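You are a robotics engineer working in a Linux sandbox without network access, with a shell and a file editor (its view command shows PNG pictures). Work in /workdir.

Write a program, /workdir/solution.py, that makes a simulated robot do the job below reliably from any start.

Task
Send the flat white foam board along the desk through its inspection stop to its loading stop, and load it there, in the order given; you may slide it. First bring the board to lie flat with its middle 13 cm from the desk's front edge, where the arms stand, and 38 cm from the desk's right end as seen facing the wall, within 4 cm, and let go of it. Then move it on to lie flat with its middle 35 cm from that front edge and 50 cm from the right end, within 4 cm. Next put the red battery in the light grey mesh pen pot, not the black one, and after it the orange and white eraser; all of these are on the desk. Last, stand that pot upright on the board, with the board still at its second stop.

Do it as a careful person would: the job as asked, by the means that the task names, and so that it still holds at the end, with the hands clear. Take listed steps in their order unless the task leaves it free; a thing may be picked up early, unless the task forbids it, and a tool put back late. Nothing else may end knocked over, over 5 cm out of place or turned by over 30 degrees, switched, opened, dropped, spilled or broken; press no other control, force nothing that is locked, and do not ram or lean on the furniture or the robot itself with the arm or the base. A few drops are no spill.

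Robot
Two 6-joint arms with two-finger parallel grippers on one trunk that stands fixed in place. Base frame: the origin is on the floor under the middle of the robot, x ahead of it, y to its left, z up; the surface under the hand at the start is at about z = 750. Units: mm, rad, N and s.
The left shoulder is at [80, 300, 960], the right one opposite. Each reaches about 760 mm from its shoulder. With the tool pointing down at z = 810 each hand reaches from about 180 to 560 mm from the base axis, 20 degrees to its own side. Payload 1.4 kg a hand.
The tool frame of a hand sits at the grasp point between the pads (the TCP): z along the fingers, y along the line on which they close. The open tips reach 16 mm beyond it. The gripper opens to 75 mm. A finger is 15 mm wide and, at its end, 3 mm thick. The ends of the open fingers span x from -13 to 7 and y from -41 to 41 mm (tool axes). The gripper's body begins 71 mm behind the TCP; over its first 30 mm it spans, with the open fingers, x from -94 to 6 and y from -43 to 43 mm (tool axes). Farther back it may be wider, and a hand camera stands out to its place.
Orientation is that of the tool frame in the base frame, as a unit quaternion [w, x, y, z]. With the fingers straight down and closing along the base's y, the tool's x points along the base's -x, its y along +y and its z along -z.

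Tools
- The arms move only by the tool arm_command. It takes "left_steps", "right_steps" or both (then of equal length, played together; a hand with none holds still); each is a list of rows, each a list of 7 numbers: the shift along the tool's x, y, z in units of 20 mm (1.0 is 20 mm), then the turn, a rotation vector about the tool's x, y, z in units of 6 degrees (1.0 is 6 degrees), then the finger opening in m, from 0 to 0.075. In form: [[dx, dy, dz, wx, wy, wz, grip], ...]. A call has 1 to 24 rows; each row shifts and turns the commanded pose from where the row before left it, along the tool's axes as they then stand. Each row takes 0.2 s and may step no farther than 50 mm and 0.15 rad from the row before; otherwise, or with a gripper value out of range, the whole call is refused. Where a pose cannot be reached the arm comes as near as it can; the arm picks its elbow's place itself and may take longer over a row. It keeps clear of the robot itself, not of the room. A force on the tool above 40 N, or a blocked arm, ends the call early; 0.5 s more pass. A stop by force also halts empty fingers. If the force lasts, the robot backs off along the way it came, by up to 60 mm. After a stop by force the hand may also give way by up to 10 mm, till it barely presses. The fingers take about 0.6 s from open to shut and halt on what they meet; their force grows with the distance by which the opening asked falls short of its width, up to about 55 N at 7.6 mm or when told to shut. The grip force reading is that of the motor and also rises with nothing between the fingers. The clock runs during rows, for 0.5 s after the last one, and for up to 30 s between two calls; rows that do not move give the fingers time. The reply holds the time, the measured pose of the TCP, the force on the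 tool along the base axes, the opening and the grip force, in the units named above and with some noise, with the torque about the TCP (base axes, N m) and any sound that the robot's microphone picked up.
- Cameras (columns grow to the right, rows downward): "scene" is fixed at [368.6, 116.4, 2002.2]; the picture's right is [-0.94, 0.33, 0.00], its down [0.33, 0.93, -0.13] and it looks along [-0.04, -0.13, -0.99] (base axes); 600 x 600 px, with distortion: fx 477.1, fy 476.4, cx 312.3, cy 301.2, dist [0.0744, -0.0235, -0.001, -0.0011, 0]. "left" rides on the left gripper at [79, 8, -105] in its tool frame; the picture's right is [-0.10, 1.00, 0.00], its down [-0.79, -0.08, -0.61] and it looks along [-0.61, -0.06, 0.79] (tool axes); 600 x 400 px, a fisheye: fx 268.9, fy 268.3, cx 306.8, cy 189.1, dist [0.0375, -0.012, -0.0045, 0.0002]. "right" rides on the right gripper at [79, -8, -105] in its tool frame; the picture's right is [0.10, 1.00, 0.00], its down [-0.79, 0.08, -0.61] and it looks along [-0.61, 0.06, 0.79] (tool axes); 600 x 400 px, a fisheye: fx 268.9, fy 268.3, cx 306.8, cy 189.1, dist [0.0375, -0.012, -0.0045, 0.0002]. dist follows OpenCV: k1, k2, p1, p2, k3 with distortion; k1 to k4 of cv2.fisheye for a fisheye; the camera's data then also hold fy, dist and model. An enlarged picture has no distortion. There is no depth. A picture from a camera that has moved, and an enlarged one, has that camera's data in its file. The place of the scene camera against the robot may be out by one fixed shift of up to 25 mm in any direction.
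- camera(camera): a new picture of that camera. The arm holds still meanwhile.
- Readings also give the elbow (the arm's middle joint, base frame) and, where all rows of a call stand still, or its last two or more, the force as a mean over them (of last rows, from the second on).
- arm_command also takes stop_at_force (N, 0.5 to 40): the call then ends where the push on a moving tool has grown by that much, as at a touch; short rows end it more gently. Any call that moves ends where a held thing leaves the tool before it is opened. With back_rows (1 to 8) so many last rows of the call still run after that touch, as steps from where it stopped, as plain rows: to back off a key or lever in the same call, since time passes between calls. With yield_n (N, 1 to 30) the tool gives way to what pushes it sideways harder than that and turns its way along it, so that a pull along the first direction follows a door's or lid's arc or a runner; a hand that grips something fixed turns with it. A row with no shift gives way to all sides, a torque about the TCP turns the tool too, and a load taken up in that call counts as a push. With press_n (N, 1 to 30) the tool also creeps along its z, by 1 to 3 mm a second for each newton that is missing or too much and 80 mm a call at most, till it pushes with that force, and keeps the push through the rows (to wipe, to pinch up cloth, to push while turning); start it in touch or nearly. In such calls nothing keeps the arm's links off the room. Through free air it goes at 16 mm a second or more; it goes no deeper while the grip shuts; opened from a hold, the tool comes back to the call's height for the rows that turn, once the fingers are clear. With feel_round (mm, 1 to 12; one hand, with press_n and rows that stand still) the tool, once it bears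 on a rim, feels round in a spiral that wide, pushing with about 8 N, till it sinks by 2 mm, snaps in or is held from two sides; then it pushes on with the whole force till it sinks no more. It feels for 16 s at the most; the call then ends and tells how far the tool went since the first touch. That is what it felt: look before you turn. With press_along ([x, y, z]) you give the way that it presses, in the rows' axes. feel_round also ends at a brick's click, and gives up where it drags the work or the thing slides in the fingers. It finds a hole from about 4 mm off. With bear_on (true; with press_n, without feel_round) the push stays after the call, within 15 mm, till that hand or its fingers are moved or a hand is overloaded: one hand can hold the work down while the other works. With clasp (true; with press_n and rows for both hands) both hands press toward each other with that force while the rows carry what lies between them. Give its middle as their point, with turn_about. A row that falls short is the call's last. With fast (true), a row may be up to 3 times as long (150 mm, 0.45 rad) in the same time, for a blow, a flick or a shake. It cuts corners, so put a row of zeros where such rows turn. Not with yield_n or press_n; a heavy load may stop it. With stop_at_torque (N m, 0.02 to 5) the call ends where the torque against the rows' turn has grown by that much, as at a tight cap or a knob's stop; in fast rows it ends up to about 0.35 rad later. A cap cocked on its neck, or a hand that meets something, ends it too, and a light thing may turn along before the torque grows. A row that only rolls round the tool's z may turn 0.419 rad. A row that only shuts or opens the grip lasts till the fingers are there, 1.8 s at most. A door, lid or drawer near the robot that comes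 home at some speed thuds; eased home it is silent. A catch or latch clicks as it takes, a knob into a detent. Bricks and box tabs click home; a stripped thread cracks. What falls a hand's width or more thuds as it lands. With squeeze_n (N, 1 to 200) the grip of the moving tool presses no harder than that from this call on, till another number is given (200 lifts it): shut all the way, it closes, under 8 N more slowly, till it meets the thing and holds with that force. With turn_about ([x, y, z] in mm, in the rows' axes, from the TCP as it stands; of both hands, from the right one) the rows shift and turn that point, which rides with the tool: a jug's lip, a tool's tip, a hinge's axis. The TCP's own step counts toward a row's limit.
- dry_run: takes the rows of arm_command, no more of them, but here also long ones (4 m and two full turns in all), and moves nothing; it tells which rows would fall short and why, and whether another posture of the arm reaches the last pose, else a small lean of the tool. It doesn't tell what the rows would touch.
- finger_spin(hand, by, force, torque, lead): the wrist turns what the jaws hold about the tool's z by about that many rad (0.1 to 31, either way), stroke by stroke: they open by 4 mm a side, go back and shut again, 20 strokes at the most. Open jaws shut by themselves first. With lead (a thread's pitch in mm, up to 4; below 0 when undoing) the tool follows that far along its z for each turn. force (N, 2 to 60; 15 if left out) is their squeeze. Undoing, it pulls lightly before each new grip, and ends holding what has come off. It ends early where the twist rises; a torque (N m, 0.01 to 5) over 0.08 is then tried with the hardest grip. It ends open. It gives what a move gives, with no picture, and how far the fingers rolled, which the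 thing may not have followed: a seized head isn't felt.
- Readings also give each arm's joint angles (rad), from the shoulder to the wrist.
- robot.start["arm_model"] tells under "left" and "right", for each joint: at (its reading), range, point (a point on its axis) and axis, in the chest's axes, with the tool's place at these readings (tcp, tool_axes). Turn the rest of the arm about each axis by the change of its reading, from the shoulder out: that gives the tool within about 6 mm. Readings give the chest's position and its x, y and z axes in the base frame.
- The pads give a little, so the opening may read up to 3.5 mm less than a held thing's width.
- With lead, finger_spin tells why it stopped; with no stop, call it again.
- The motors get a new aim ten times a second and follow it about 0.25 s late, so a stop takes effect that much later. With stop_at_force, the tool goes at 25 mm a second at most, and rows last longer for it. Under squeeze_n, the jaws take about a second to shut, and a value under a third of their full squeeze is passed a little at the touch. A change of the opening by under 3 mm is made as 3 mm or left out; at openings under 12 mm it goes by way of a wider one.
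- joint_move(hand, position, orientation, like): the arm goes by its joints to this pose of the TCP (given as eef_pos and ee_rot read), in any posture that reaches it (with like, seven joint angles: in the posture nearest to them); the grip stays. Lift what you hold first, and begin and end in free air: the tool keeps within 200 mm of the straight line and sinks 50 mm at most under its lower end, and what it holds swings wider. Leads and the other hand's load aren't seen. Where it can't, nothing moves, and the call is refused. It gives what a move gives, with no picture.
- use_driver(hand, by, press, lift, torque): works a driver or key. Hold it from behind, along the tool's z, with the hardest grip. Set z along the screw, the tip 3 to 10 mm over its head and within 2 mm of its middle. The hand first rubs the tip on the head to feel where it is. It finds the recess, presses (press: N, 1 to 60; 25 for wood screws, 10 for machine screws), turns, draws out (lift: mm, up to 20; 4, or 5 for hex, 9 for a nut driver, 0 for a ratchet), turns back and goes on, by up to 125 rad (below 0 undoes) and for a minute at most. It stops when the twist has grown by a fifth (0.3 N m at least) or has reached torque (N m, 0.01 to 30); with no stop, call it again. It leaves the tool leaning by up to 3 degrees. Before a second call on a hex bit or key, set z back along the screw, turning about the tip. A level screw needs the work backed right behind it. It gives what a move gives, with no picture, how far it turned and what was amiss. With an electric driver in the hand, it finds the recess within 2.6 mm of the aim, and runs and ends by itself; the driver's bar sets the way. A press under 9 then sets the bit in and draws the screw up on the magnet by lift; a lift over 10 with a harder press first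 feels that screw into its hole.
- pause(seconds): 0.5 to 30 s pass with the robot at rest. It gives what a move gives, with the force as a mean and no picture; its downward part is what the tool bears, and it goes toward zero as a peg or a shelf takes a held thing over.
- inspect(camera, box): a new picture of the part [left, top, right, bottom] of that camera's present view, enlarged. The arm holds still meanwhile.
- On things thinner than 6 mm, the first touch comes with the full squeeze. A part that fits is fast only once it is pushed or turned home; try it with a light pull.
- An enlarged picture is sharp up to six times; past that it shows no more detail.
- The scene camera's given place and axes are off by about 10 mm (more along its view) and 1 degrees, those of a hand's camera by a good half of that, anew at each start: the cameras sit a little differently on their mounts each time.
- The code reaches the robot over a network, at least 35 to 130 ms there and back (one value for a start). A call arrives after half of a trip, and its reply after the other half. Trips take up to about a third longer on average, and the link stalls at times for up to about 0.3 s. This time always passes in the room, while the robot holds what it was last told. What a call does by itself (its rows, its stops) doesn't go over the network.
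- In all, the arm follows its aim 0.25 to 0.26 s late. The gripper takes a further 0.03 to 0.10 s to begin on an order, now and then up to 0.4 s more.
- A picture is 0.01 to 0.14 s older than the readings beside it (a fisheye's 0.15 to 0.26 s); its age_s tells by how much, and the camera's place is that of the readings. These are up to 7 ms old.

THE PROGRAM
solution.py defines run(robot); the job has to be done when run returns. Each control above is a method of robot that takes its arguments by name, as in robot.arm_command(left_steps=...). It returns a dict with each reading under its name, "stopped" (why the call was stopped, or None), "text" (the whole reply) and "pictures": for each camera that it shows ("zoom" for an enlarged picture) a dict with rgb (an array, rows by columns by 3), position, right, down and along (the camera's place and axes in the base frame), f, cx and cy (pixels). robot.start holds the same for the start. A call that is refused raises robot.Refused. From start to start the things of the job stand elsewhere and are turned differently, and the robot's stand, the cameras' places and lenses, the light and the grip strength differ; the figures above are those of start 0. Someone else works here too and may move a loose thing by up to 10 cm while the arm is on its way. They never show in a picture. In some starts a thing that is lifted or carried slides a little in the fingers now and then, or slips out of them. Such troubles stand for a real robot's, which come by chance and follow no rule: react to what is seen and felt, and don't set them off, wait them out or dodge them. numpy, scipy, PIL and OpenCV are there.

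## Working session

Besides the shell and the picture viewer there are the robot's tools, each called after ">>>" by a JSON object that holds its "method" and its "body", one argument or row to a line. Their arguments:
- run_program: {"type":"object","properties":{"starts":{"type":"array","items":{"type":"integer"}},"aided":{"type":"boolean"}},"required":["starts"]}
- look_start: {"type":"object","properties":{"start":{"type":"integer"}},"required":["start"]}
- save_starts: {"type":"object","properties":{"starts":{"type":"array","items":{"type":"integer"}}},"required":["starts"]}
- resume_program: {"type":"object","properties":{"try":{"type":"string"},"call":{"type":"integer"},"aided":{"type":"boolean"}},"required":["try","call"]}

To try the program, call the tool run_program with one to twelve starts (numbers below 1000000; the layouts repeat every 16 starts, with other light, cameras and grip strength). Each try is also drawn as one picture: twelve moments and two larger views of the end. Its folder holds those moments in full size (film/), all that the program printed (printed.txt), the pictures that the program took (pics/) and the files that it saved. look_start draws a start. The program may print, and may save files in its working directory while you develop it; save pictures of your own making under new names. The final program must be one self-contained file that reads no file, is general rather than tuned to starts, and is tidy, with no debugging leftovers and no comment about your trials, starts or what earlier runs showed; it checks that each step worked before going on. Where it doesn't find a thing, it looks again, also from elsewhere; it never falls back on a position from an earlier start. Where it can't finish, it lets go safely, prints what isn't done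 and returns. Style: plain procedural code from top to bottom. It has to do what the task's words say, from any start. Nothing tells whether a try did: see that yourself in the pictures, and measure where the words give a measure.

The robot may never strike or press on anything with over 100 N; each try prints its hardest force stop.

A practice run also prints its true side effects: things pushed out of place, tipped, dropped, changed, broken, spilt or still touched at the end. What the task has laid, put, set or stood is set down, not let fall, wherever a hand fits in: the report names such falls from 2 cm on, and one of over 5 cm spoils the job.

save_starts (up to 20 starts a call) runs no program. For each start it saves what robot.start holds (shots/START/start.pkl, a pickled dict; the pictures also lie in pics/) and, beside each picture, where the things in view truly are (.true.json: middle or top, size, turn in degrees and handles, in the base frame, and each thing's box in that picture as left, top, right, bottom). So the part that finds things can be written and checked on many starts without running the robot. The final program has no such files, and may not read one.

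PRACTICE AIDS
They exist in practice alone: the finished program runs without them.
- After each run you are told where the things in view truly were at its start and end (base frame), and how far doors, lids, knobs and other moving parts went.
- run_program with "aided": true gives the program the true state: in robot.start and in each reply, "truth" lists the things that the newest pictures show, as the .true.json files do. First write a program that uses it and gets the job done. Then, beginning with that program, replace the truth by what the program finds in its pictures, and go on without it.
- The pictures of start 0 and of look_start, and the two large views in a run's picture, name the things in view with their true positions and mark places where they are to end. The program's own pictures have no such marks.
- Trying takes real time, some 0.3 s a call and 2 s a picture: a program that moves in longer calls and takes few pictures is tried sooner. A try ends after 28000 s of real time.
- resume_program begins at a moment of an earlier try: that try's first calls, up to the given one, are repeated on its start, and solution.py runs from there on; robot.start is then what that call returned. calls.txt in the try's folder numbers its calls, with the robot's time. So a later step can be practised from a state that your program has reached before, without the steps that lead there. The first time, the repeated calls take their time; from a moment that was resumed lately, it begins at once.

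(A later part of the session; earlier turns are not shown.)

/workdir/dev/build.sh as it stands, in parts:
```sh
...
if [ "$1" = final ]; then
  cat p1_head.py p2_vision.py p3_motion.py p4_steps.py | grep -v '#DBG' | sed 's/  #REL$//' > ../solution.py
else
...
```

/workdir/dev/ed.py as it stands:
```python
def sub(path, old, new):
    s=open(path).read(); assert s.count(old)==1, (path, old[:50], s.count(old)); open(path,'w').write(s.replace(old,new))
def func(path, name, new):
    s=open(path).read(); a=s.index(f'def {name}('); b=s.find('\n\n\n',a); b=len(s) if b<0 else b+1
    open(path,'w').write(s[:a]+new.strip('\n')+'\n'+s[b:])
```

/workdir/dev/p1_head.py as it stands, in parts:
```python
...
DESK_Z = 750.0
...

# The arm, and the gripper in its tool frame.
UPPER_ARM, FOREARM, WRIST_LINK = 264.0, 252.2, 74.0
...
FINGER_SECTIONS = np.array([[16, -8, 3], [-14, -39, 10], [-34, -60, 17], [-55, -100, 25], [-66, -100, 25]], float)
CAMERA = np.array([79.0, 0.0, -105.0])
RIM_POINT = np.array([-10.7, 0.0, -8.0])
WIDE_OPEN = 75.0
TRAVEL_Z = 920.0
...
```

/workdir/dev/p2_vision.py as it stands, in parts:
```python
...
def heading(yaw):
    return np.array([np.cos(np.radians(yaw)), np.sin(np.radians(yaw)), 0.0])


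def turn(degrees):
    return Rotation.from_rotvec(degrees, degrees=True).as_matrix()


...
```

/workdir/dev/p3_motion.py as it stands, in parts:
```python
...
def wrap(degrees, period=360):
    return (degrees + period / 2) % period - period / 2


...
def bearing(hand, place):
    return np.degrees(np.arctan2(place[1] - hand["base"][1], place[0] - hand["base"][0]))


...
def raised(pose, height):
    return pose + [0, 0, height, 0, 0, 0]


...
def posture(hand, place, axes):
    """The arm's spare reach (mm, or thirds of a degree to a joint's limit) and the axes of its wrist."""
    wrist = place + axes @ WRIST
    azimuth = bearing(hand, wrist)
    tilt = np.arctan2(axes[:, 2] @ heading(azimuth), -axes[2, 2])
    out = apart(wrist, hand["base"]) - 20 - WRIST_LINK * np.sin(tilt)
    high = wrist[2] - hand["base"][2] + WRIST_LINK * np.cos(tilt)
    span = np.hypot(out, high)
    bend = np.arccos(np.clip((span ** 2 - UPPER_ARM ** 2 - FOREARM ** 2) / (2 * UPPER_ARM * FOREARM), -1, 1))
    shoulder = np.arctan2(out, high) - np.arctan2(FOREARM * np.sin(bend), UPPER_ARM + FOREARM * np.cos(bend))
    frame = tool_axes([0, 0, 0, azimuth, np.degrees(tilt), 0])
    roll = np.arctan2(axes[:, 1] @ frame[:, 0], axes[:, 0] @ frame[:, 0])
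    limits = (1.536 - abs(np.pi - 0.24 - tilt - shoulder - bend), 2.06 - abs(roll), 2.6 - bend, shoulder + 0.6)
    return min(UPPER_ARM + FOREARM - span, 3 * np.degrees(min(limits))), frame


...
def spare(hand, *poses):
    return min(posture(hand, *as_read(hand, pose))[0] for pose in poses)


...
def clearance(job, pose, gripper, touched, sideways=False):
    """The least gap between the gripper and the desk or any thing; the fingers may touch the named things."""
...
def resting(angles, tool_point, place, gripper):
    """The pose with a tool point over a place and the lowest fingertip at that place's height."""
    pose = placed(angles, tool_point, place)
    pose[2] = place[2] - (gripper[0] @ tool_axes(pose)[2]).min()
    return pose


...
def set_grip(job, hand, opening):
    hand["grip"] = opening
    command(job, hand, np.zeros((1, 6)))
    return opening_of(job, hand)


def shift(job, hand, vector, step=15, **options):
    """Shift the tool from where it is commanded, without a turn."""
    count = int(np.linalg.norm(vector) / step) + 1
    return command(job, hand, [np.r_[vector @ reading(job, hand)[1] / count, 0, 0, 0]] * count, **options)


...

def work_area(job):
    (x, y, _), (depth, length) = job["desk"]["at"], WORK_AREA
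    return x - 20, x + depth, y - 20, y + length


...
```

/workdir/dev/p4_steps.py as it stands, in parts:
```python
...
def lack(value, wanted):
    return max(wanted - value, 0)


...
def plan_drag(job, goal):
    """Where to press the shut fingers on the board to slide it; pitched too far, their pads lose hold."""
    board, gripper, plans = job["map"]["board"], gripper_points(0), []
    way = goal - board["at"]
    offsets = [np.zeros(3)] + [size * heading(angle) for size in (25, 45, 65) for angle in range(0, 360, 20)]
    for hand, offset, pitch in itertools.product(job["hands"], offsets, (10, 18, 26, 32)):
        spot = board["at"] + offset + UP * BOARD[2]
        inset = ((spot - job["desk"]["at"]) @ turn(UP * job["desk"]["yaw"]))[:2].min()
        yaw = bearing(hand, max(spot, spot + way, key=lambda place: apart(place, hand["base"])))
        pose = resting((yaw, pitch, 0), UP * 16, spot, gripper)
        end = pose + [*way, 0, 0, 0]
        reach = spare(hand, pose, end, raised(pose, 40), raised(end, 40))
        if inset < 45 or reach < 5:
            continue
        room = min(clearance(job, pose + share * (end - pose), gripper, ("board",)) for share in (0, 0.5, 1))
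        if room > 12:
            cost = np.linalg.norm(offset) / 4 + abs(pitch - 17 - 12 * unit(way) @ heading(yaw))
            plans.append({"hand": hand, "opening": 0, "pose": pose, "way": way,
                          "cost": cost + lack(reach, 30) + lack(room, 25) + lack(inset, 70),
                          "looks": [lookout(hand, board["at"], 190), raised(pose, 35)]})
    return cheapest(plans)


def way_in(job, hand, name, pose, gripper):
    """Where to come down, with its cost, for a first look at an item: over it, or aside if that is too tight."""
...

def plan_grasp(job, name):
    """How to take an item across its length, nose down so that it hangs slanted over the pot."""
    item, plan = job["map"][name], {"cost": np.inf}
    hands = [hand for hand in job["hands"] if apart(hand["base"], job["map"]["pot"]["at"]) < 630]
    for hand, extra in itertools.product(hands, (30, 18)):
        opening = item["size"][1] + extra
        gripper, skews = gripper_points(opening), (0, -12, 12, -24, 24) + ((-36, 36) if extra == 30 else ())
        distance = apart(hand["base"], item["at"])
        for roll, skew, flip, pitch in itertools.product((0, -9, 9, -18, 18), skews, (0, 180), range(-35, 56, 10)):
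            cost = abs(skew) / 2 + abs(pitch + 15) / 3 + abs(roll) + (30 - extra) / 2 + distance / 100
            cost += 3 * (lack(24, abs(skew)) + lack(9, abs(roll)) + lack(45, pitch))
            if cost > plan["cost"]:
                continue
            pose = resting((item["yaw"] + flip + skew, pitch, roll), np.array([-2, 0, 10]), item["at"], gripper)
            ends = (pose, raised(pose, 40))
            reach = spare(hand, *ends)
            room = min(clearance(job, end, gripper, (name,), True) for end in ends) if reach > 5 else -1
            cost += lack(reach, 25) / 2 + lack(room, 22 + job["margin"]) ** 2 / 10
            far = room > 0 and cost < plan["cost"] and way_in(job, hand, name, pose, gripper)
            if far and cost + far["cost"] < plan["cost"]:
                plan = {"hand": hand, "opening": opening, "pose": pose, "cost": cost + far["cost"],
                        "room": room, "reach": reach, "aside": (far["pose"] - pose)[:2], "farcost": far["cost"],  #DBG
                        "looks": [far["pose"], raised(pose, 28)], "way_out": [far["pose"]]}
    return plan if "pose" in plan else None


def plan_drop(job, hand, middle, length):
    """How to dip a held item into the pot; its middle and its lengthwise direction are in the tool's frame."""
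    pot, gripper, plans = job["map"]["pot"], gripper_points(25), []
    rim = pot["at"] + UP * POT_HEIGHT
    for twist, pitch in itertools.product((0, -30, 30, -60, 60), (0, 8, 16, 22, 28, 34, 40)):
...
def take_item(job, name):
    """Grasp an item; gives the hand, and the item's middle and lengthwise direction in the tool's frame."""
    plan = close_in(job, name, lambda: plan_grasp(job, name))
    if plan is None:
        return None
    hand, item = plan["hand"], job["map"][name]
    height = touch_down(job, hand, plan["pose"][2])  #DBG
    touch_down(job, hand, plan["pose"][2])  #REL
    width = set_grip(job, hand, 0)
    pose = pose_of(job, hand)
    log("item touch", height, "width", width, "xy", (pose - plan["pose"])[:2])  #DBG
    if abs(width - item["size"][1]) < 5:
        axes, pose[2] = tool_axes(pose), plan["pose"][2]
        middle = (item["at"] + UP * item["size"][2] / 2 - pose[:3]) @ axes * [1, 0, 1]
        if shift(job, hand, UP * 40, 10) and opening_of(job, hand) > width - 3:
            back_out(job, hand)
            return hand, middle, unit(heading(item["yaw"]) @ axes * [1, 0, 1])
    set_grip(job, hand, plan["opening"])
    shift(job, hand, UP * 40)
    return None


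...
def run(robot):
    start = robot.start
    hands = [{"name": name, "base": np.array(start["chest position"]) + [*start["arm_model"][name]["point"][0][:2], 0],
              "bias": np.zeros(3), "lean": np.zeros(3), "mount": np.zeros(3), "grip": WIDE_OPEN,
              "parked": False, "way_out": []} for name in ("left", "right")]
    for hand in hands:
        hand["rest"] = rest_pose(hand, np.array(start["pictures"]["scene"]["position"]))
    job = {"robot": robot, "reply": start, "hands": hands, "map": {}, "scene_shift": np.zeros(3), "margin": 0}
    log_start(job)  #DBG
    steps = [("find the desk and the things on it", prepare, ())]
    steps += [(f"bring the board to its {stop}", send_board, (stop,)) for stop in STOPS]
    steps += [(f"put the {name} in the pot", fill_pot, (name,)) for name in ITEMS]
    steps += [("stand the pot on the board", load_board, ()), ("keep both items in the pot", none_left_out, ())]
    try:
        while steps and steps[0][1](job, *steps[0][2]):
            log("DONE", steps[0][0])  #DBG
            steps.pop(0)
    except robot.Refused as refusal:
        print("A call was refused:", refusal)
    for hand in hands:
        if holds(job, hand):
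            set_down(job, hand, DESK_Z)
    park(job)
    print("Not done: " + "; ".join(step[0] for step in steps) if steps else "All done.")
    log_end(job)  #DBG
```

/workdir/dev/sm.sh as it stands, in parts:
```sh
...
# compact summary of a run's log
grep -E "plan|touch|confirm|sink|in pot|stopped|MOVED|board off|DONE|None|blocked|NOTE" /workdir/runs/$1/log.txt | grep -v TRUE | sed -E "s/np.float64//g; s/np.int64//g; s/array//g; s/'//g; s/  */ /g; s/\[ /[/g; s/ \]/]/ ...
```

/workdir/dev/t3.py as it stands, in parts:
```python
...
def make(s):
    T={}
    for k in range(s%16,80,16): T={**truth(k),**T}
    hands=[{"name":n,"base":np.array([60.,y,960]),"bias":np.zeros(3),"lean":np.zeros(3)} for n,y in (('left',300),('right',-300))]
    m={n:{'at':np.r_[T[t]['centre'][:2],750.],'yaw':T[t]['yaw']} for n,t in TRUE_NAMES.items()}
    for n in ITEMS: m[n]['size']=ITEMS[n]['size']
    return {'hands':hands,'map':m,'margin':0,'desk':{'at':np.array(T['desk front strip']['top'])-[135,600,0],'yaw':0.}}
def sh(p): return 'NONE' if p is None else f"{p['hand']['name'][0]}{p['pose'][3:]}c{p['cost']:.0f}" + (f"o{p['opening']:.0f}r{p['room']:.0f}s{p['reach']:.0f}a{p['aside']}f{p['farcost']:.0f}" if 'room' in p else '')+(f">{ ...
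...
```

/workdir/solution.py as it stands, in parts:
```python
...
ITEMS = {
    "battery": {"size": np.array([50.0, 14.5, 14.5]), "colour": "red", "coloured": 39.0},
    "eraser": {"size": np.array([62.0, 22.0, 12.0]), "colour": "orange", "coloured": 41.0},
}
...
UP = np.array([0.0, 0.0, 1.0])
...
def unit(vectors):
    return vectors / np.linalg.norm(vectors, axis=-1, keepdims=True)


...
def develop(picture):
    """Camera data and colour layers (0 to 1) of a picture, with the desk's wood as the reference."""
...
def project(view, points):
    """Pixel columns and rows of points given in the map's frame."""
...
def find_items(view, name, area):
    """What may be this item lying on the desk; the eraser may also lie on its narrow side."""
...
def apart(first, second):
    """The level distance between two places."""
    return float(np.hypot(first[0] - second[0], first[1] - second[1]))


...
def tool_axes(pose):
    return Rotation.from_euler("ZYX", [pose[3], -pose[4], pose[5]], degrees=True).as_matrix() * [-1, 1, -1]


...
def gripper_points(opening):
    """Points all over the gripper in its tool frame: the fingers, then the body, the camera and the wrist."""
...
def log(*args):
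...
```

```bash
cd /workdir/dev; f(){ grep -v "PIC\|find\|same" ../runs/$1/log.txt | grep -B$3 -A$4 -m1 "$2" | sed "s/np.float64//g; s/np.int64//g; s/array//g; s/'//g; s/  */ /g" | cut -c1-215; }; f 024_start118 REACH 3 4; echo; grep -E "plan battery|confirm battery|item touch|NOTE|MOVED" ../runs/024_start114/log.txt | sed "s/np.float64//g; s/np.int64//g; s/array//g; s/'//g; s/  */ /g" | cut -c1-190 | head -14; echo; for s in 36 68; do grep -E "item touch" ../runs/024_start$s/log.txt; done;  f 024_start68 "plan eraser" 0 22 | tail -16
```

```text
 158.9 mv 80 l 3 [246.6 299.1 795. -32.9 14.6 -0.2] F [-0.1 -0.1 2.1] o 52.30 
 158.9 confirm eraser offset [-0.4 -1.6 0.3] off 1.80
 162.9 mv 82 l 11 [247.2 300.7 778.8 -32.8 14.5 -0.3] F [-0.2 0.5 1.7] o 52.30 [press_n] 
 164.0 mv 83 l 11 [246.4 300.6 776.3 -32.8 14.4 -0.3] F [-1.1 1.2 1.7] o 52.30 [press_n] REACH row 2 (row 2: the arm would meet the robots body; short by 0.0 mm and 0.0 rad)
 165.0 mv 84 l 1 [245.5 301.1 775.6 -32.7 14.5 -0.2] F [-2.1 -0.2 1.6] o 20.70 
 165.0 item touch 9.30 width 20.70 xy [-1.6 2.5]
 165.0 TRUE 85 eraser [267.0, 270.0, 756.0] -> [262.0, 271.0, 791.0] tilt 1
 166.6 mv 85 l 5 [241.4 301.7 811.7 -32.6 13.6 -0.8] F [-0.2 0.5 -2.7] o 20.70 

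 106.5 plan battery {hand: left, opening: (44.5), pose: ([480.8, 350.2, 766.5, 38.3, 35. , 0. ]), cost: (21.0), room: (31.0), reach: (139.2), aside: ([0., 0.]), farcost: (0.0)}
 115.6 MOVED aa battery [494.0, 345.0, 757.0] [525.0, 347.0, 757.0]
 116.4 confirm battery offset [7.2 4.6 4.5] off 13.26
 116.4 MOVED aa battery [537.0, 348.0, 757.0] [576.0, 331.0, 757.0]
 118.2 confirm battery offset [ 34.7 -26.6 26.2] off 89.40
 124.8 plan battery {hand: left, opening: (32.5), pose: ([561.8, 316.1, 772.6, 472.5, -25. , -18. ]), cost: (108.3), room: (2.5), reach: (33.5), aside: ([-34.6, 20. ]), farcost: (5.1)}
 135.7 confirm battery offset [ 0.4 21.9 2.2] off 30.22
 135.7 NOTE turned 36.89 304.46 [50. 14.5 14.5]
 135.7 plan battery {hand: left, opening: (32.5), pose: ([563.5, 311.7, 767.7, 240.9, -35. , 0. ]), cost: (57.2), room: (8.9), reach: (22.3), aside: ([ 0., -60.]), farcost: (9.1)}
 151.8 confirm battery offset [-4. 24. 4.9] off 26.39
 154.1 confirm battery offset [1.5 0.8 0. ] off 1.74
 162.1 item touch 1.22 width 13.10 xy [0.2 0.6]
 208.1 item touch 2.17 width 21.10 xy [0.8 1.1]

 122.0 item touch -0.42 width 13.00 xy [-0.4  3.3]
 171.4 item touch 0.70 width 10.90 xy [ 8.3 -0.3]
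 207.7 item touch 1.36 width 10.70 xy [6.4 3.3]
 121.2 item touch -0.14 width 13.20 xy [-0.9  2.5]
 172.3 item touch 1.01 width 10.60 xy [ 6.5 -2.8]
 215.6 item touch 1.00 width 10.60 xy [ 0.8 -3.6]
 162.7 mv 79 l 4 [552. 293.9 802.2 99. -35.4 -9.5] F [-3.2 -0.3 1.7] o 40.00 
 162.7 confirm eraser offset [-2.6 -0.9 -0.2] off 2.79
 165.5 mv 81 l 1 [551.3 293.1 795.9 99.9 -35.1 -8.8] F [-5.3 -2.4 3.5] o 40.00 
 165.5 TRUE 82 eraser [550.0, 292.0, 756.0] -> [553.0, 292.0, 759.0] tilt 20
 168.3 mv 82 l 11 [554.7 292.8 772.5 98.9 -35.8 -10.2] F [-3.8 -1. 3.8] o 40.00 [press_n] 
 171.2 mv 83 l 11 [557.1 291.9 771.5 98.5 -36.4 -10.9] F [-4.8 -1.9 6. ] o 40.00 [press_n] 
 171.2 TRUE 84 eraser [554.0, 291.0, 760.0] -> [557.0, 283.0, 762.0] tilt 83
 172.3 mv 84 l 1 [558.5 291.6 772.5 98.1 -37.2 -11.2] F [-2.4 -0.3 5.4] o 10.60 
 172.3 item touch 1.01 width 10.60 xy [ 6.5 -2.8]
 173.3 mv 85 l 1 [564.5 293.7 772.5 97.1 -36.1 -13.1] F [0. 0.6 5.8] o 39.50 
 174.6 mv 86 l 3 [549.2 291.6 782.4 101.1 -35.7 -6.5] F [-1.1 -0.5 -1.2] o 39.80 
 176.0 mv 87 l 4 [532.8 324. 846.2 99.5 -34.6 -9.1] F [ 4.5 2.1 -1.3] o 39.80 
 181.4 mv 88 l 29 [201.6 605.5 953.8 83.9 1.7 -2.8] F [3.2 5.5 1.8] o 39.80 
 183.0 mv 89 l 29 [112.7 600.1 961.2 80.3 10.1 -1.2] F [2.2 6.3 2.5] o 39.80 
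 183.0 in pot eraser [350, 9]
 183.0 plan eraser {hand: left, opening: (30.0), pose: ([558.9, 283.4, 769.8, 114.4, -35. , -9. ]), cost: (50.3), room: (11.3), reach: (35.0), aside: ([-20. , 34.6]), farcost: (6.1)}
```

```bash
cd /workdir/dev; cat > t10.py <<'E'
import glob,re
exec(open('../solution.py').read())
rows=[]
for f in sorted(glob.glob('../runs/01[6-9]*/log.txt')+glob.glob('../runs/02*/log.txt')):
    plan=None; first=None; bias={}
    for l in open(f):
        m=re.search(r'register (\w+) bias \[(.*?)\]',l)
        if m: bias[m[1]]=np.array(m[2].split(),float)
        m=re.search(r"plan (battery|eraser) \{'hand': '(\w+)'.*?'pose': array\(\[(.*?)\]",l)
        if m: plan=(m[1],m[2],np.array(m[3].split(','),float)); first=None; reach=False
        m=re.search(r'mv \d+ \w 11 \[(.*?)\].*press_n',l)
        if m and plan:
            if first is None: first=np.array(m[1].split(),float)
            last=np.array(m[1].split(),float); reach|='REACH' in l; F=float(re.search(r'F \[(.*?)\]',l)[1].split()[2])
        m=re.search(r'item touch (\S+)',l)
        if m and plan and first is not None:
            p=plan[2]; base=bias[plan[1]]*0+[60,300 if plan[1]=='left' else -300,0]; r=unit((p[:3]-bias[plan[1]]-base)*[1,1,0]); d=(first-p)[:3]
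            body=gripper_points(50)[1]@tool_axes(p).T+p[:3]-bias[plan[1]]
            rows.append((f.split('/')[2],d@r,d@np.cross(UP,r),d[2],float(m[1]),F,body[:,0].min(),apart(p-np.r_[bias[plan[1]],0,0,0],base),p[4],reach)); plan=None
A=np.array([r[1:] for r in rows],float)
print(len(A),'radial',A[:,0].mean(),A[:,0].std(),'tang',A[:,1].mean(),A[:,1].std())
for lo,hi in ((150,280),(280,350),(350,420),(420,470),(470,600)):
    k=(A[:,6]>lo)&(A[:,6]<=hi); print(lo,k.sum(),'radial %.1f +- %.1f  tang %.1f +- %.1f z %.1f'%(A[k,0].mean(),A[k,0].std(),A[k,1].mean(),A[k,1].std(),A[k,2].mean()))
for r in sorted(rows,key=lambda r:r[6])[:10]: print(r[0],np.array(r[4:],float))
print('low F'); 
for r in sorted(rows,key=lambda r:r[5])[:5]: print(r[0],np.array(r[4:],float))
E
OMP_NUM_THREADS=1 python t10.py
```

```text
58 radial 1.5459290284329268 2.0689709221519466 tang -0.12989036382104038 1.3569761822423085
150 20 radial 1.2 +- 1.9  tang 0.7 +- 1.4 z 2.8
280 10 radial 1.0 +- 2.4  tang -0.7 +- 1.0 z 3.0
350 7 radial 1.3 +- 1.4  tang -0.3 +- 0.9 z 0.3
420 7 radial 1.0 +- 1.3  tang -0.0 +- 1.4 z 2.9
470 14 radial 2.8 +- 2.1  tang -0.8 +- 1.2 z 3.6
024_start118 [  9.3   1.7 146.2 209.8  15.    1. ]
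019_start92 [  4.8   7.  193.2 209.5 -15.    0. ]
019_start86 [  2.3   6.4 194.7 209.3 -15.    0. ]
024_start117 [  0.4   7.  209.4 331.8  25.    0. ]
019_start89 [  0.9   7.4 221.4 247.1 -15.    0. ]
024_start121 [  2.1   6.8 221.8 244.6 -15.    0. ]
024_start112 [ -4.2   7.1 222.2 242.5 -15.    0. ]
024_start121 [  4.2   8.4 224.6 265.5 -15.    0. ]
024_start113 [  0.5   7.3 226.7 253.2 -15.    0. ]
019_start89 [  3.4   5.2 228.2 268.3 -15.    0. ]
low F
024_start118 [  9.3   1.7 146.2 209.8  15.    1. ]
023_start52 [ -0.1   4.8 280.6 317.8 -15.    0. ]
023_start88 [  8.2   4.9 444.6 490.5  -5.    0. ]
019_start89 [  3.4   5.2 228.2 268.3 -15.    0. ]
024_start115 [  6.6   5.3 263.4 293.7 -15.    0. ]
```

```bash
cd /workdir/dev; python - <<'E'
from ed import *
sub('p1_head.py','''CAMERA = np.array([79.0, 0.0, -105.0])
''','''CAMERA = np.array([79.0, 0.0, -105.0])
CHEST = np.array([175.0, 450.0, 880.0])
''')
sub('p1_head.py','# The arm, and the gripper in its tool frame.','# The arm, and the gripper in its tool frame; the hand\'s camera has to stay out of a box about the chest.')
sub('p3_motion.py','''    return min(UPPER_ARM + FOREARM - span, 3 * np.degrees(min(limits))), frame
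''','''    off_chest = (np.abs(place + axes @ CAMERA) - CHEST).max()
    return min(UPPER_ARM + FOREARM - span, 3 * np.degrees(min(limits)), off_chest), frame
''')
sub('p3_motion.py','''def work_area(job):''','''def inset(job, points):
    """How far some points all lie inside the desk's front edge and right end."""
    return ((points - job["desk"]["at"]) @ turn(UP * job["desk"]["yaw"]))[..., :2].min()


def work_area(job):''')
sub('p4_steps.py','''        inset = ((spot - job["desk"]["at"]) @ turn(UP * job["desk"]["yaw"]))[:2].min()
''','')
sub('p4_steps.py','if inset < 45 or','if inset(job, spot) < 45 or')
sub('p4_steps.py','lack(inset, 70)','lack(inset(job, spot), 70)')
func('p4_steps.py','plan_grasp','''
def plan_grasp(job, name):
    """How to take an item across its length, nose down so that it hangs slanted over the pot. The soft arm drifts
    outward as it sinks, and a fingertip beyond the desk's edge must be the higher one, or it catches on that edge."""
    item, plan = job["map"][name], {"cost": np.inf}
    hands = [hand for hand in job["hands"] if apart(hand["base"], job["map"]["pot"]["at"]) < 630]
    for hand, extra in itertools.product(hands, (30, 18)):
        opening = item["size"][1] + extra
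        gripper, skews = gripper_points(opening), (0, -12, 12, -24, 24) + ((-36, 36) if extra == 30 else ())
        distance = apart(hand["base"], item["at"])
        aim = item["at"] - distance / 200 * heading(bearing(hand, item["at"]))
        for roll, skew, flip, pitch in itertools.product((0, -9, 9, -18, 18), skews, (0, 180), range(-35, 56, 10)):
            cost = abs(skew) / 2 + abs(pitch + 15) / 3 + abs(roll) + (30 - extra) / 2 + distance / 100
            cost += 3 * (lack(24, abs(skew)) + lack(9, abs(roll)) + lack(45, pitch))
            if cost > plan["cost"]:
                continue
            pose = resting((item["yaw"] + flip + skew, pitch, roll), np.array([-2, 0, 10]), aim, gripper)
            ends, fingers = (pose, raised(pose, 40)), gripper[0] @ tool_axes(pose).T + pose[:3]
            reach = spare(hand, *ends)
            room = min(clearance(job, end, gripper, (name,), True) for end in ends) if reach > 5 else -1
            cost += lack(reach, 25) / 2 + lack(room, 22 + job["margin"]) ** 2 / 10
            cost += 3 * lack(inset(job, fingers[fingers[:, 2] < DESK_Z + 4]), 6)
            cost += sum(12 for missed in job["missed"] if np.abs(wrap(pose - missed)).max() < 8)
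            far = room > 0 and cost < plan["cost"] and way_in(job, hand, name, pose, gripper)
            if far and cost + far["cost"] < plan["cost"]:
                plan = {"hand": hand, "opening": opening, "pose": pose, "cost": cost + far["cost"],
                        "room": room, "reach": reach, "aside": (far["pose"] - pose)[:2], "farcost": far["cost"],  #DBG
                        "looks": [far["pose"], raised(pose, 28)], "way_out": [far["pose"]]}
    return plan if "pose" in plan else None
''')
sub('p4_steps.py','''    if abs(width - item["size"][1]) < 5:''','''    if np.abs(width - item["size"][1:]).min() < 5:''')
sub('p4_steps.py','''    set_grip(job, hand, plan["opening"])
    shift(job, hand, UP * 40)
''','''    job["missed"].append(plan["pose"])
    set_grip(job, hand, plan["opening"])
    shift(job, hand, UP * 40)
''')
sub('p4_steps.py','''"scene_shift": np.zeros(3), "margin": 0}''','''"scene_shift": np.zeros(3),
           "margin": 0, "missed": []}''')
sub('t3.py',"'margin':0,","'margin':0,'missed':[],")
E
sh build.sh; OMP_NUM_THREADS=1 python t3.py | cut -c1-200;  OMP_NUM_THREADS=1 python t7.py battery,eraser,pot,board 6
```

```text
0 r[-15 10  0]c3 r[19 26 0]c3 l[ 75 -15  0]c4o44r33s121a[0 0]f0 l[-41 28  0]c5 l[ 17 -15  0]c2o52r52s75a[0 0]f0 l[-41 28  0]c5 r[46 30 0]c4>[19 30 0] short0 1.2
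1 r[-29 10  0]c2 r[17 32 0]c5 l[ 6 -15  0]c4o44r25s64a[0 0]f0 l[-38 28  0]c5 l[ 80 -15  9]c12o52r42s93a[0 0]f0 l[-38 28  0]c5 r[49 42 0]c10>[17 42 0] short0 1.3
2 r[16 10 0]c3 r[28 32 0]c14 l[38 35 0]c21o44r27s141a[0 0]f0 l[-22  0  0]c21 l[-33 -15  0]c4o52r48s83a[0 0]f0 l[-22 28  0]c5 r[53 48 0]c16>[11 48 0] short0 1.2
3 r[ 6 10 0]c3 r[23 32 0]c9 l[ 30 -15  0]c3o44r56s92a[0 0]f0 l[-23 28  0]c5 l[ 12 -15  0]c3o52r24s97a[0 0]f0 l[-23 28  0]c5 r[52 48 0]c13>[22 48 0] short0 1.1
4 r[-16 10  0]c2 r[23 32 0]c9 l[ 76 -15  0]c3o44r56s104a[0 0]f0 l[-18 28  0]c5 l[ 99 -35 -9]c60o40r9s88a[-20 35]f5 l[-18 22  0]c0 r[47 48 0]c13>[22 48 0] short0 1.4
5 r[17 26 0]c1 r[23 32 0]c9 l[ 60 -15  0]c3o44r56s96a[0 0]f0 l[-15 28  0]c5 l[358 25  0]c17o52r25s70a[0 0]f0 l[-15  8  0]c35 r[34 48 0]c25>[22 48 0] short0 1.0
6 r[19 26 0]c3 r[23 26 0]c3 l[40 -5 0]c8o44r58s34a[0 0]f0 l[-31 34  0]c12 l[-18 -15  0]c13o52r17s44a[17 10]f2 l[-31 28  0]c5 r[58 36 0]c7>[23 36 0] short0 1.2
7 r[-10 10  0]c3 r[28 32 0]c14 l[137 -15  0]c5o44r52s33a[0 0]f0 l[-17 28  0]c5 l[ 7 -15  0]c3o52r48s100a[0 0]f0 l[-17 28  0]c5 r[61 48 0]c20>[41 48 0] short0 1.1
8 r[17 18 0]c2 r[23 32 0]c9 l[102 -15  0]c5o44r49s28a[0 0]f0 l[-18 28  0]c5 l[349 15  0]c13o52r22s112a[0 0]f0 l[-18 40  0]c29 r[29 48 0]c16>[22 48 0] short0 1.1
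9 r[-20 10  0]c0 r[19 26 0]c3 l[-79 -15  0]c2o44r24s85a[0 0]f0 l[-21 28  0]c5 l[110 -25  0]c6o52r39s25a[0 0]f0 l[-21 22  0]c0 r[53 36 0]c7>[19 36 0] short0 1.2
10 r[-3 10 0]c2 r[23 32 0]c9 l[ 24 -15  0]c3o44r40s95a[0 0]f0 l[-16 28  0]c5 l[-98 -15  0]c4o52r47s93a[0 0]f0 l[-16 28  0]c5 r[31 48 0]c24>[22 48 0] short0 1.0
11 r[27 26 0]c4 r[28 32 0]c3 l[15 35 0]c21o44r31s94a[0 0]f0 l[-32  0  0]c21 l[252 -25  0]c18o52r20s80a[-10 -17]f4 l[-32 22  0]c0 r[60 42 0]c10>[28 42 0] short0 1.3
12 r[27 26 0]c3 r[28 32 0]c3 l[342 -15  0]c2o44r24s48a[0 0]f0 l[-17 28  0]c5 l[-46 -5  0]c6o52r21s129a[0 0]f0 l[-17 40  0]c9 l[-17 48  0]c13>[-32 48  0] short0 1.1
13 r[-3 10 0]c4 r[28 32 0]c14 l[ 94 -15 -9]c15o44r23s90a[0 0]f1 l[-3 28 0]c5 l[348 -15  0]c4o52r21s86a[0 0]f1 l[-3 28 0]c5 l[-3 48 0]c38>[-45 48  0] short0 1.0
14 r[ 9 18 0]c3 r[17 32 0]c5 l[-20 45 -9]c36o44r18s112a[0 0]f0 l[-23 16  0]c19 r[138 -15  0]c5o52r52s29a[0 0]f0 r[42 40 0]c9 r[42 42 0]c10>[17 42 0] short0 1.3
15 r[-17 10  0]c1 r[19 26 0]c3 l[293 -15  0]c5o44r19s35a[0 0]f0 l[-39 28  0]c5 l[ 4 -15  0]c2o52r52s41a[0 0]f0 l[-39 28  0]c5 r[45 30 0]c4>[19 30 0] short0 1.2
{} {'battery': 96, 'eraser': 96, 'pot': 96, 'board': 96}
```

>>> {"method": "run_program", "body": {
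  "starts": [113,129,36,68,116,118,123,125],
  "aided": true
}}

```text
start 113: the program ran to its end; ended at 262 s after 133 calls; force stops 0; side effects: none; picture: runs/025_start113/film.png
truly, at the start (base frame, mm): foam lid middle [391.0, -486.0, 764.0], turned -112.0 degrees; desk front strip top [415.0, -25.0, 750.0], turned -90.0 degrees; wide desk top top [720.0, -70.0, 750.0], turned -90.0 degrees; aa battery middle [391.0, 154.0, 757.0], turned 6.0 degrees; pen pot top [370.0, 55.0, 754.0], turned 47.0 degrees; eraser middle [292.0, 175.0, 756.0], turned 80.0 degrees; pen pot middle [370.0, 55.0, 799.0], turned 47.0 degrees; water bowl middle [710.0, 240.0, 812.0], turned -90.0 degrees; white dry wipe middle [690.0, 564.0, 752.0], its own corners [[585.0, 639.0, 751.0], [587.0, 639.0, 752.0], [786.0, 649.0, 751.0], [782.0, 650.0, 751.0]], 52% lying open; sponge middle [650.0, -480.0, 766.0]
truly, at the end (base frame, mm): foam lid middle [630.0, -120.0, 764.0], turned -111.0 degrees; desk front strip top [415.0, -25.0, 750.0], turned -90.0 degrees; wide desk top top [720.0, -70.0, 750.0], turned -90.0 degrees; aa battery middle [644.0, -137.0, 807.0], turned 132.0 degrees; pen pot top [651.0, -112.0, 782.0], turned -6.0 degrees; eraser middle [645.0, -98.0, 813.0], turned -5.0 degrees; pen pot middle [651.0, -112.0, 827.0], turned -6.0 degrees
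truly, parts that move: peg leg turns from 0 (shut) to 11 (open) degrees: -0 at the start, -0 to -0 on the way, -0 at the end; peg leg turns from 0 (shut) to 11 (open) degrees: -0 at the start, -0 to -0 on the way, -0 at the end; peg leg turns from 0 (shut) to 11 (open) degrees: -0 at the start, -0 to -0 on the way, -0 at the end
All done.
t 261.1 calls 133

start 129: the program ran to its end; ended at 265 s after 141 calls; force stops 0; side effects: none; picture: runs/025_start129/film.png
truly, at the start (base frame, mm): foam lid middle [391.0, -486.0, 764.0], turned -112.0 degrees; desk front strip top [415.0, -25.0, 750.0], turned -90.0 degrees; wide desk top top [720.0, -70.0, 750.0], turned -90.0 degrees; aa battery middle [391.0, 154.0, 757.0], turned 6.0 degrees; pen pot top [370.0, 55.0, 754.0], turned 47.0 degrees; eraser middle [292.0, 175.0, 756.0], turned 80.0 degrees; pen pot middle [370.0, 55.0, 799.0], turned 47.0 degrees; water bowl middle [710.0, 240.0, 812.0], turned -90.0 degrees; white dry wipe middle [690.0, 564.0, 752.0], its own corners [[585.0, 639.0, 751.0], [587.0, 639.0, 752.0], [786.0, 649.0, 751.0], [782.0, 650.0, 751.0]], 52% lying open; sponge middle [650.0, -480.0, 766.0]
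truly, at the end (base frame, mm): foam lid middle [632.0, -129.0, 764.0], turned -111.0 degrees; desk front strip top [415.0, -25.0, 750.0], turned -90.0 degrees; wide desk top top [720.0, -70.0, 750.0], turned -90.0 degrees; aa battery middle [665.0, -129.0, 789.0], turned -94.0 degrees; pen pot top [649.0, -126.0, 782.0], turned 5.0 degrees; eraser middle [646.0, -128.0, 788.0], turned -93.0 degrees; pen pot middle [649.0, -126.0, 827.0], turned 5.0 degrees
truly, parts that move: peg leg turns from 0 (shut) to 11 (open) degrees: -0 at the start, -0 to -0 on the way, -0 at the end; peg leg turns from 0 (shut) to 11 (open) degrees: -0 at the start, -0 to -0 on the way, -0 at the end; peg leg turns from 0 (shut) to 11 (open) degrees: -0 at the start, -0 to -0 on the way, -0 at the end
All done.
t 264.2 calls 141

start 36: the program ran to its end; ended at 254 s after 132 calls; force stops 0; side effects: none; picture: runs/025_start36/film.png
truly, at the start (base frame, mm): foam lid middle [434.0, -406.0, 764.0], turned 6.0 degrees; desk front strip top [415.0, 25.0, 750.0], turned -90.0 degrees; wide desk top top [720.0, -20.0, 750.0], turned -90.0 degrees; aa battery middle [324.0, 275.0, 757.0], turned 76.0 degrees; pen pot top [487.0, 164.0, 754.0], turned -125.0 degrees; eraser middle [550.0, 292.0, 756.0], turned 75.0 degrees; pen pot middle [487.0, 164.0, 799.0], turned -125.0 degrees; sponge middle [650.0, -430.0, 766.0]; water bowl middle [710.0, 290.0, 812.0], turned -90.0 degrees; upholstery brush middle [717.0, -405.0, 770.0], turned -90.0 degrees; paper scrap middle [751.0, -410.0, 753.0], turned 110.0 degrees; paper scrap middle [775.0, -350.0, 753.0], turned -90.0 degrees; paper scrap middle [775.0, -440.0, 753.0], turned 10.0 degrees; paper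 scrap middle [810.0, -385.0, 754.0], turned -40.0 degrees; white dry wipe middle [690.0, 614.0, 752.0], its own corners [[585.0, 689.0, 751.0], [587.0, 689.0, 752.0], [786.0, 699.0, 751.0], [782.0, 700.0, 751.0]], 52% lying open
truly, at the end (base frame, mm): foam lid middle [635.0, -75.0, 764.0], turned 6.0 degrees; desk front strip top [415.0, 25.0, 750.0], turned -90.0 degrees; wide desk top top [720.0, -20.0, 750.0], turned -90.0 degrees; aa battery middle [654.0, -74.0, 807.0], turned -156.0 degrees; pen pot top [646.0, -69.0, 782.0], turned -149.0 degrees; eraser middle [625.0, -71.0, 813.0], turned -89.0 degrees; pen pot middle [646.0, -69.0, 827.0], turned -149.0 degrees
truly, parts that move: peg leg turns from 0 (shut) to 11 (open) degrees: -0 at the start, -0 to -0 on the way, -0 at the end; peg leg turns from 0 (shut) to 11 (open) degrees: -0 at the start, -0 to -0 on the way, -0 at the end; peg leg turns from 0 (shut) to 11 (open) degrees: -0 at the start, -0 to -0 on the way, -0 at the end; peg leg turns from 0 (shut) to 11 (open) degrees: -0 at the start, -0 to -0 on the way, -0 at the end; peg leg turns from 0 (shut) to 11 (open) degrees: -0 at the start, -0 to -0 on the way, -0 at the end
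All done.
t 253.4 calls 132

start 68: the program ran to its end; ended at 254 s after 131 calls; force stops 0; side effects: none; picture: runs/025_start68/film.png
truly, at the start (base frame, mm): foam lid middle [434.0, -406.0, 764.0], turned 6.0 degrees; desk front strip top [415.0, 25.0, 750.0], turned -90.0 degrees; wide desk top top [720.0, -20.0, 750.0], turned -90.0 degrees; aa battery middle [324.0, 275.0, 757.0], turned 76.0 degrees; pen pot top [487.0, 164.0, 754.0], turned -125.0 degrees; eraser middle [550.0, 292.0, 756.0], turned 75.0 degrees; pen pot middle [487.0, 164.0, 799.0], turned -125.0 degrees; sponge middle [650.0, -430.0, 766.0]; water bowl middle [710.0, 290.0, 812.0], turned -90.0 degrees; upholstery brush middle [717.0, -405.0, 770.0], turned -90.0 degrees; white dry wipe middle [690.0, 614.0, 752.0], its own corners [[585.0, 689.0, 751.0], [587.0, 689.0, 752.0], [786.0, 699.0, 751.0], [782.0, 700.0, 751.0]], 52% lying open
truly, at the end (base frame, mm): foam lid middle [633.0, -80.0, 764.0], turned 6.0 degrees; desk front strip top [415.0, 25.0, 750.0], turned -90.0 degrees; aa battery middle [655.0, -65.0, 789.0], turned 128.0 degrees; pen pot top [650.0, -76.0, 782.0], turned -150.0 degrees; eraser middle [644.0, -83.0, 793.0], turned -47.0 degrees; pen pot middle [650.0, -76.0, 827.0], turned -150.0 degrees
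truly, parts that move: peg leg turns from 0 (shut) to 11 (open) degrees: -0 at the start, -0 to -0 on the way, -0 at the end; peg leg turns from 0 (shut) to 11 (open) degrees: -0 at the start, -0 to -0 on the way, -0 at the end; peg leg turns from 0 (shut) to 11 (open) degrees: -0 at the start, -0 to -0 on the way, -0 at the end; peg leg turns from 0 (shut) to 11 (open) degrees: -0 at the start, -0 to -0 on the way, -0 at the end; peg leg turns from 0 (shut) to 11 (open) degrees: -0 at the start, -0 to -0 on the way, -0 at the end
All done.
t 253.4 calls 131

start 116: the program ran to its end; ended at 251 s after 130 calls; force stops 0; side effects: none; picture: runs/025_start116/film.png
truly, at the start (base frame, mm): foam lid middle [434.0, -406.0, 764.0], turned 6.0 degrees; desk front strip top [415.0, 25.0, 750.0], turned -90.0 degrees; wide desk top top [720.0, -20.0, 750.0], turned -90.0 degrees; aa battery middle [324.0, 275.0, 757.0], turned 76.0 degrees; pen pot top [487.0, 164.0, 754.0], turned -125.0 degrees; eraser middle [550.0, 292.0, 756.0], turned 75.0 degrees; pen pot middle [487.0, 164.0, 799.0], turned -125.0 degrees; sponge middle [650.0, -430.0, 766.0]; water bowl middle [710.0, 290.0, 812.0], turned -90.0 degrees; upholstery brush middle [717.0, -405.0, 770.0], turned -90.0 degrees; paper scrap middle [775.0, -440.0, 753.0], turned 10.0 degrees; white dry wipe middle [690.0, 614.0, 752.0], its own corners [[585.0, 689.0, 751.0], [587.0, 689.0, 752.0], [786.0, 699.0, 751.0], [782.0, 700.0, 751.0]], 52% lying open
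truly, at the end (base frame, mm): foam lid middle [634.0, -78.0, 764.0], turned 6.0 degrees; desk front strip top [415.0, 25.0, 750.0], turned -90.0 degrees; wide desk top top [720.0, -20.0, 750.0], turned -90.0 degrees; aa battery middle [669.0, -79.0, 807.0], turned -37.0 degrees; pen pot top [650.0, -74.0, 782.0], turned -139.0 degrees; eraser middle [645.0, -77.0, 788.0], turned -56.0 degrees; pen pot middle [650.0, -74.0, 827.0], turned -139.0 degrees
truly, parts that move: peg leg turns from 0 (shut) to 11 (open) degrees: -0 at the start, -0 to -0 on the way, -0 at the end; peg leg turns from 0 (shut) to 11 (open) degrees: -0 at the start, -0 to -0 on the way, -0 at the end; peg leg turns from 0 (shut) to 11 (open) degrees: -0 at the start, -0 to -0 on the way, -0 at the end; peg leg turns from 0 (shut) to 11 (open) degrees: -0 at the start, -0 to -0 on the way, -0 at the end; peg leg turns from 0 (shut) to 11 (open) degrees: -0 at the start, -0 to -0 on the way, -0 at the end
All done.
t 250.6 calls 130

start 118: the program ran to its end; ended at 237 s after 124 calls; force stops 0; side effects: none; picture: runs/025_start118/film.png
truly, at the start (base frame, mm): foam lid middle [324.0, -433.0, 764.0], turned 104.0 degrees; desk front strip top [365.0, 25.0, 750.0], turned -90.0 degrees; wide desk top top [670.0, -20.0, 750.0], turned -90.0 degrees; aa battery middle [466.0, 462.0, 757.0], turned 40.0 degrees; pen pot top [331.0, 135.0, 754.0], turned -56.0 degrees; eraser middle [266.0, 268.0, 756.0], turned -30.0 degrees; pen pot middle [331.0, 135.0, 799.0], turned -56.0 degrees; sponge middle [600.0, -430.0, 766.0]; water bowl middle [660.0, 290.0, 812.0], turned -90.0 degrees; upholstery brush middle [667.0, -405.0, 770.0], turned -90.0 degrees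; white dry wipe middle [640.0, 614.0, 752.0], its own corners [[535.0, 689.0, 751.0], [537.0, 689.0, 752.0], [736.0, 699.0, 751.0], [732.0, 700.0, 751.0]], 52% lying open
truly, at the end (base frame, mm): foam lid middle [585.0, -87.0, 764.0], turned 105.0 degrees; desk front strip top [365.0, 25.0, 750.0], turned -90.0 degrees; wide desk top top [670.0, -20.0, 750.0], turned -90.0 degrees; aa battery middle [601.0, -90.0, 789.0], turned -77.0 degrees; pen pot top [586.0, -93.0, 782.0], turned -89.0 degrees; eraser middle [582.0, -93.0, 788.0], turned -77.0 degrees; pen pot middle [586.0, -93.0, 827.0], turned -89.0 degrees
truly, parts that move: peg leg turns from 0 (shut) to 11 (open) degrees: -0 at the start, -0 to -0 on the way, -0 at the end; peg leg turns from 0 (shut) to 11 (open) degrees: -0 at the start, -0 to -0 on the way, -0 at the end; peg leg turns from 0 (shut) to 11 (open) degrees: -0 at the start, -0 to -0 on the way, -0 at the end; peg leg turns from 0 (shut) to 11 (open) degrees: -0 at the start, -0 to -0 on the way, -0 at the end; carton flap turns from 0 (shut) to 150 (open) degrees: -0 at the start, -0 to -0 on the way, -0 at the end; peg leg turns from 0 (shut) to 11 (open) degrees: -0 at the start, -0 to -0 on the way, -0 at the end
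All done.
t 236.0 calls 124

start 123: the program ran to its end; ended at 244 s after 130 calls; force stops 0; side effects: none; picture: runs/025_start123/film.png
truly, at the start (base frame, mm): foam lid middle [312.0, -250.0, 764.0], turned -84.0 degrees; desk front strip top [365.0, 75.0, 750.0], turned -90.0 degrees; wide desk top top [670.0, 30.0, 750.0], turned -90.0 degrees; aa battery middle [449.0, 384.0, 757.0], turned -165.0 degrees; pen pot top [316.0, 142.0, 754.0], turned -118.0 degrees; eraser middle [498.0, 285.0, 756.0], turned 84.0 degrees; pen pot middle [316.0, 142.0, 799.0], turned -118.0 degrees; sponge middle [600.0, -380.0, 766.0]; water bowl middle [660.0, 340.0, 812.0], turned -90.0 degrees; upholstery brush middle [667.0, -355.0, 770.0], turned -90.0 degrees
truly, at the end (base frame, mm): foam lid middle [585.0, -39.0, 764.0], turned -84.0 degrees; desk front strip top [365.0, 75.0, 750.0], turned -90.0 degrees; aa battery middle [598.0, -38.0, 789.0], turned 95.0 degrees; pen pot top [591.0, -41.0, 782.0], turned -145.0 degrees; eraser middle [587.0, -48.0, 798.0], turned 152.0 degrees; pen pot middle [591.0, -41.0, 827.0], turned -145.0 degrees
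truly, parts that move: peg leg turns from 0 (shut) to 11 (open) degrees: -0 at the start, -0 to -0 on the way, -0 at the end; peg leg turns from 0 (shut) to 11 (open) degrees: -0 at the start, -0 to -0 on the way, -0 at the end; peg leg turns from 0 (shut) to 11 (open) degrees: -0 at the start, -0 to -0 on the way, -0 at the end; peg leg turns from 0 (shut) to 11 (open) degrees: -0 at the start, -0 to -0 on the way, -0 at the end
Not done: keep both items in the pot
t 243.0 calls 130

start 125: the program ran to its end; ended at 243 s after 132 calls; force stops 0; side effects: none; picture: runs/025_start125/film.png
truly, at the start (base frame, mm): foam lid middle [448.0, -321.0, 764.0], turned -82.0 degrees; desk front strip top [415.0, 75.0, 750.0], turned -90.0 degrees; wide desk top top [720.0, 30.0, 750.0], turned -90.0 degrees; aa battery middle [525.0, 344.0, 757.0], turned 94.0 degrees; pen pot top [447.0, 278.0, 754.0], turned 89.0 degrees; eraser middle [340.0, 187.0, 756.0], turned 168.0 degrees; pen pot middle [447.0, 278.0, 799.0], turned 89.0 degrees; sponge middle [650.0, -380.0, 766.0]; water bowl middle [710.0, 340.0, 812.0], turned -90.0 degrees; upholstery brush middle [717.0, -355.0, 770.0], turned -90.0 degrees; paper scrap middle [775.0, -300.0, 753.0], turned -90.0 degrees; paper scrap middle [810.0, -335.0, 754.0], turned -40.0 degrees; paper scrap middle [800.0, -440.0, 754.0], turned 60.0 degrees
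truly, at the end (base frame, mm): foam lid middle [636.0, -28.0, 764.0], turned -80.0 degrees; desk front strip top [415.0, 75.0, 750.0], turned -90.0 degrees; wide desk top top [720.0, 30.0, 750.0], turned -90.0 degrees; aa battery middle [645.0, -16.0, 789.0], turned -8.0 degrees; pen pot top [648.0, -30.0, 782.0], turned 83.0 degrees; eraser middle [646.0, -30.0, 793.0], turned 171.0 degrees; pen pot middle [648.0, -30.0, 827.0], turned 83.0 degrees
truly, parts that move: peg leg turns from 0 (shut) to 11 (open) degrees: -0 at the start, -0 to -0 on the way, -0 at the end; peg leg turns from 0 (shut) to 11 (open) degrees: -0 at the start, -0 to -0 on the way, -0 at the end; peg leg turns from 0 (shut) to 11 (open) degrees: -0 at the start, -0 to -0 on the way, -0 at the end; peg leg turns from 0 (shut) to 11 (open) degrees: -0 at the start, -0 to -0 on the way, -0 at the end; peg leg turns from 0 (shut) to 11 (open) degrees: -0 at the start, -0 to -0 on the way, -0 at the end
All done.
t 242.6 calls 132
```

```bash
cd /workdir/dev; OMP_NUM_THREADS=1 python an.py '025*'; grep -h "item touch" ../runs/025*/log.txt | cut -c8- | tr '\n' ';'
```

```text
025_start113 done 7 plans 8 stop1 1 tilt 8 Fz 8 b-1 b-3 i3 s0 i2 s0 s-1 p-1 ['155.7 MOVED eraser [292, 175, 756] [352, 180, 756]', '157.8 MOVED eraser [354, 180, 756] [375, 182, 756]']
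025_start116 done 7 plans 7 stop1 13 tilt 3 Fz 8 b0 b-3 i3 s3 i4 s4 s-2 p-6 
025_start118 done 7 plans 7 stop1 12 tilt 6 Fz 8 b-2 b-4 i4 s-1 i3 s2 s0 p-4 
025_start123 done 6 plans 7 stop1 15 tilt 3 Fz 7 b-2 b-3 i4 s1 i7 s5 s0 p-6 
025_start125 done 7 plans 8 stop1 13 tilt 3 Fz 7 b-1 b-1 i6 s2 i2 s0 s4 p-2 ['38.3 MOVED foam lid [448, -321, 764] [424, -377, 764]']
025_start129 done 7 plans 8 stop1 4 tilt 5 Fz 7 b0 b-2 i6 s-1 i4 s0 s-2 p-2 ['160 MOVED eraser [292, 175, 756] [369, 160, 756]']
025_start36 done 7 plans 7 stop1 13 tilt 3 Fz 8 b-1 b-3 i0 s0 i1 s5 s-1 p-4 ['nudge: pot5']
025_start68 done 7 plans 7 stop1 15 tilt 3 Fz 9 b-1 b-2 i0 s2 i1 s1 s5 p-4 
item touch 2.99 width 13.10 xy [-0.8  0.9];item touch 2.46 width 21.10 xy [-6.2 -0.8];item touch 3.04 width 13.20 xy [-1.5  2.9];item touch 4.50 width 21.20 xy [10.8  1.1];item touch 3.84 width 13.30 xy [-1.9  2.2];item touch 3.26 width 21.10 xy [-2.6  0.7];item touch 4.45 width 12.90 xy [1.6 0.4];item touch 6.77 width 21.10 xy [-1.5  2.7];item touch 5.86 width 13.00 xy [ 1.6 -2. ];item touch 1.91 width 21.00 xy [-1.7 -2.5];item touch 6.09 width 12.90 xy [-1.8  0.6];item touch 4.38 width 20.90 xy [-6.6 -1.5];item touch -0.04 width 13.00 xy [-4.8  3.1];item touch 0.91 width 10.70 xy [ 7.7 -1. ];item touch 0.34 width 13.20 xy [ 3.3 -1.7];item touch 1.32 width 21.40 xy [8.2 0.6];
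```

```bash
cd /workdir/dev; tail -7 ../runs/025_start123/log.txt | cut -c1-200; python - <<'E'
import pickle,glob
exec(open('../solution.py').read())
d=pickle.load(open(sorted(glob.glob('../runs/025_start123/v*.pkl'))[-1],'rb')); job=d['job']; v=develop(d['pic']); v['eye']+=job['scene_shift']
im=cv2.resize(d['pic']['rgb'][...,::-1],None,fx=1.5,fy=1.5)
for n in ITEMS:
    for f in find_items(v,n,work_area(job)):
        x,y=project(v,f['at']); print(n,f['at'],round(f['score'],2),x,y); cv2.circle(im,(int(1.5*x),int(1.5*y)),22,(0,255,0),1)
cv2.imwrite('/tmp/m.png',im)
E
```

```text
 243.0 PIC 129 {'camera': 'scene', 'box': [162, 136, 332, 306]}
 243.0  find pot [581.3 -91.5 778. ] 0.00 score 0.63 0.00 err [ 5.1 13.8] true [591.0, -41.0, 827.0] y-145.0 t0
 243.0 board off 9.46 gap -88.50
 243.0 DONE stand the pot on the board
 243.0 PIC 130 {'camera': 'scene'}
 243.0  find battery [ 601.6 -131.7  750. ] 93.96 score 0.29 0.00 err [ 18.9 -29.2] true [598.0, -38.0, 789.0] y95.0 t167
 243.0  find eraser [ 616.1 -196.   750. ] 312.39 score 0.59 0.00 err [ 45.1 -83.3] true [587.0, -48.0, 798.0] y152.0 t20
battery [ 601.6 -131.7  750. ] 0.29 240.29465 221.6111
eraser [ 616.1 -196.   750. ] 0.59 239.35974 208.09036
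eraser [ 614.6 -186.4  750. ] 0.55 239.22108 210.0419
```

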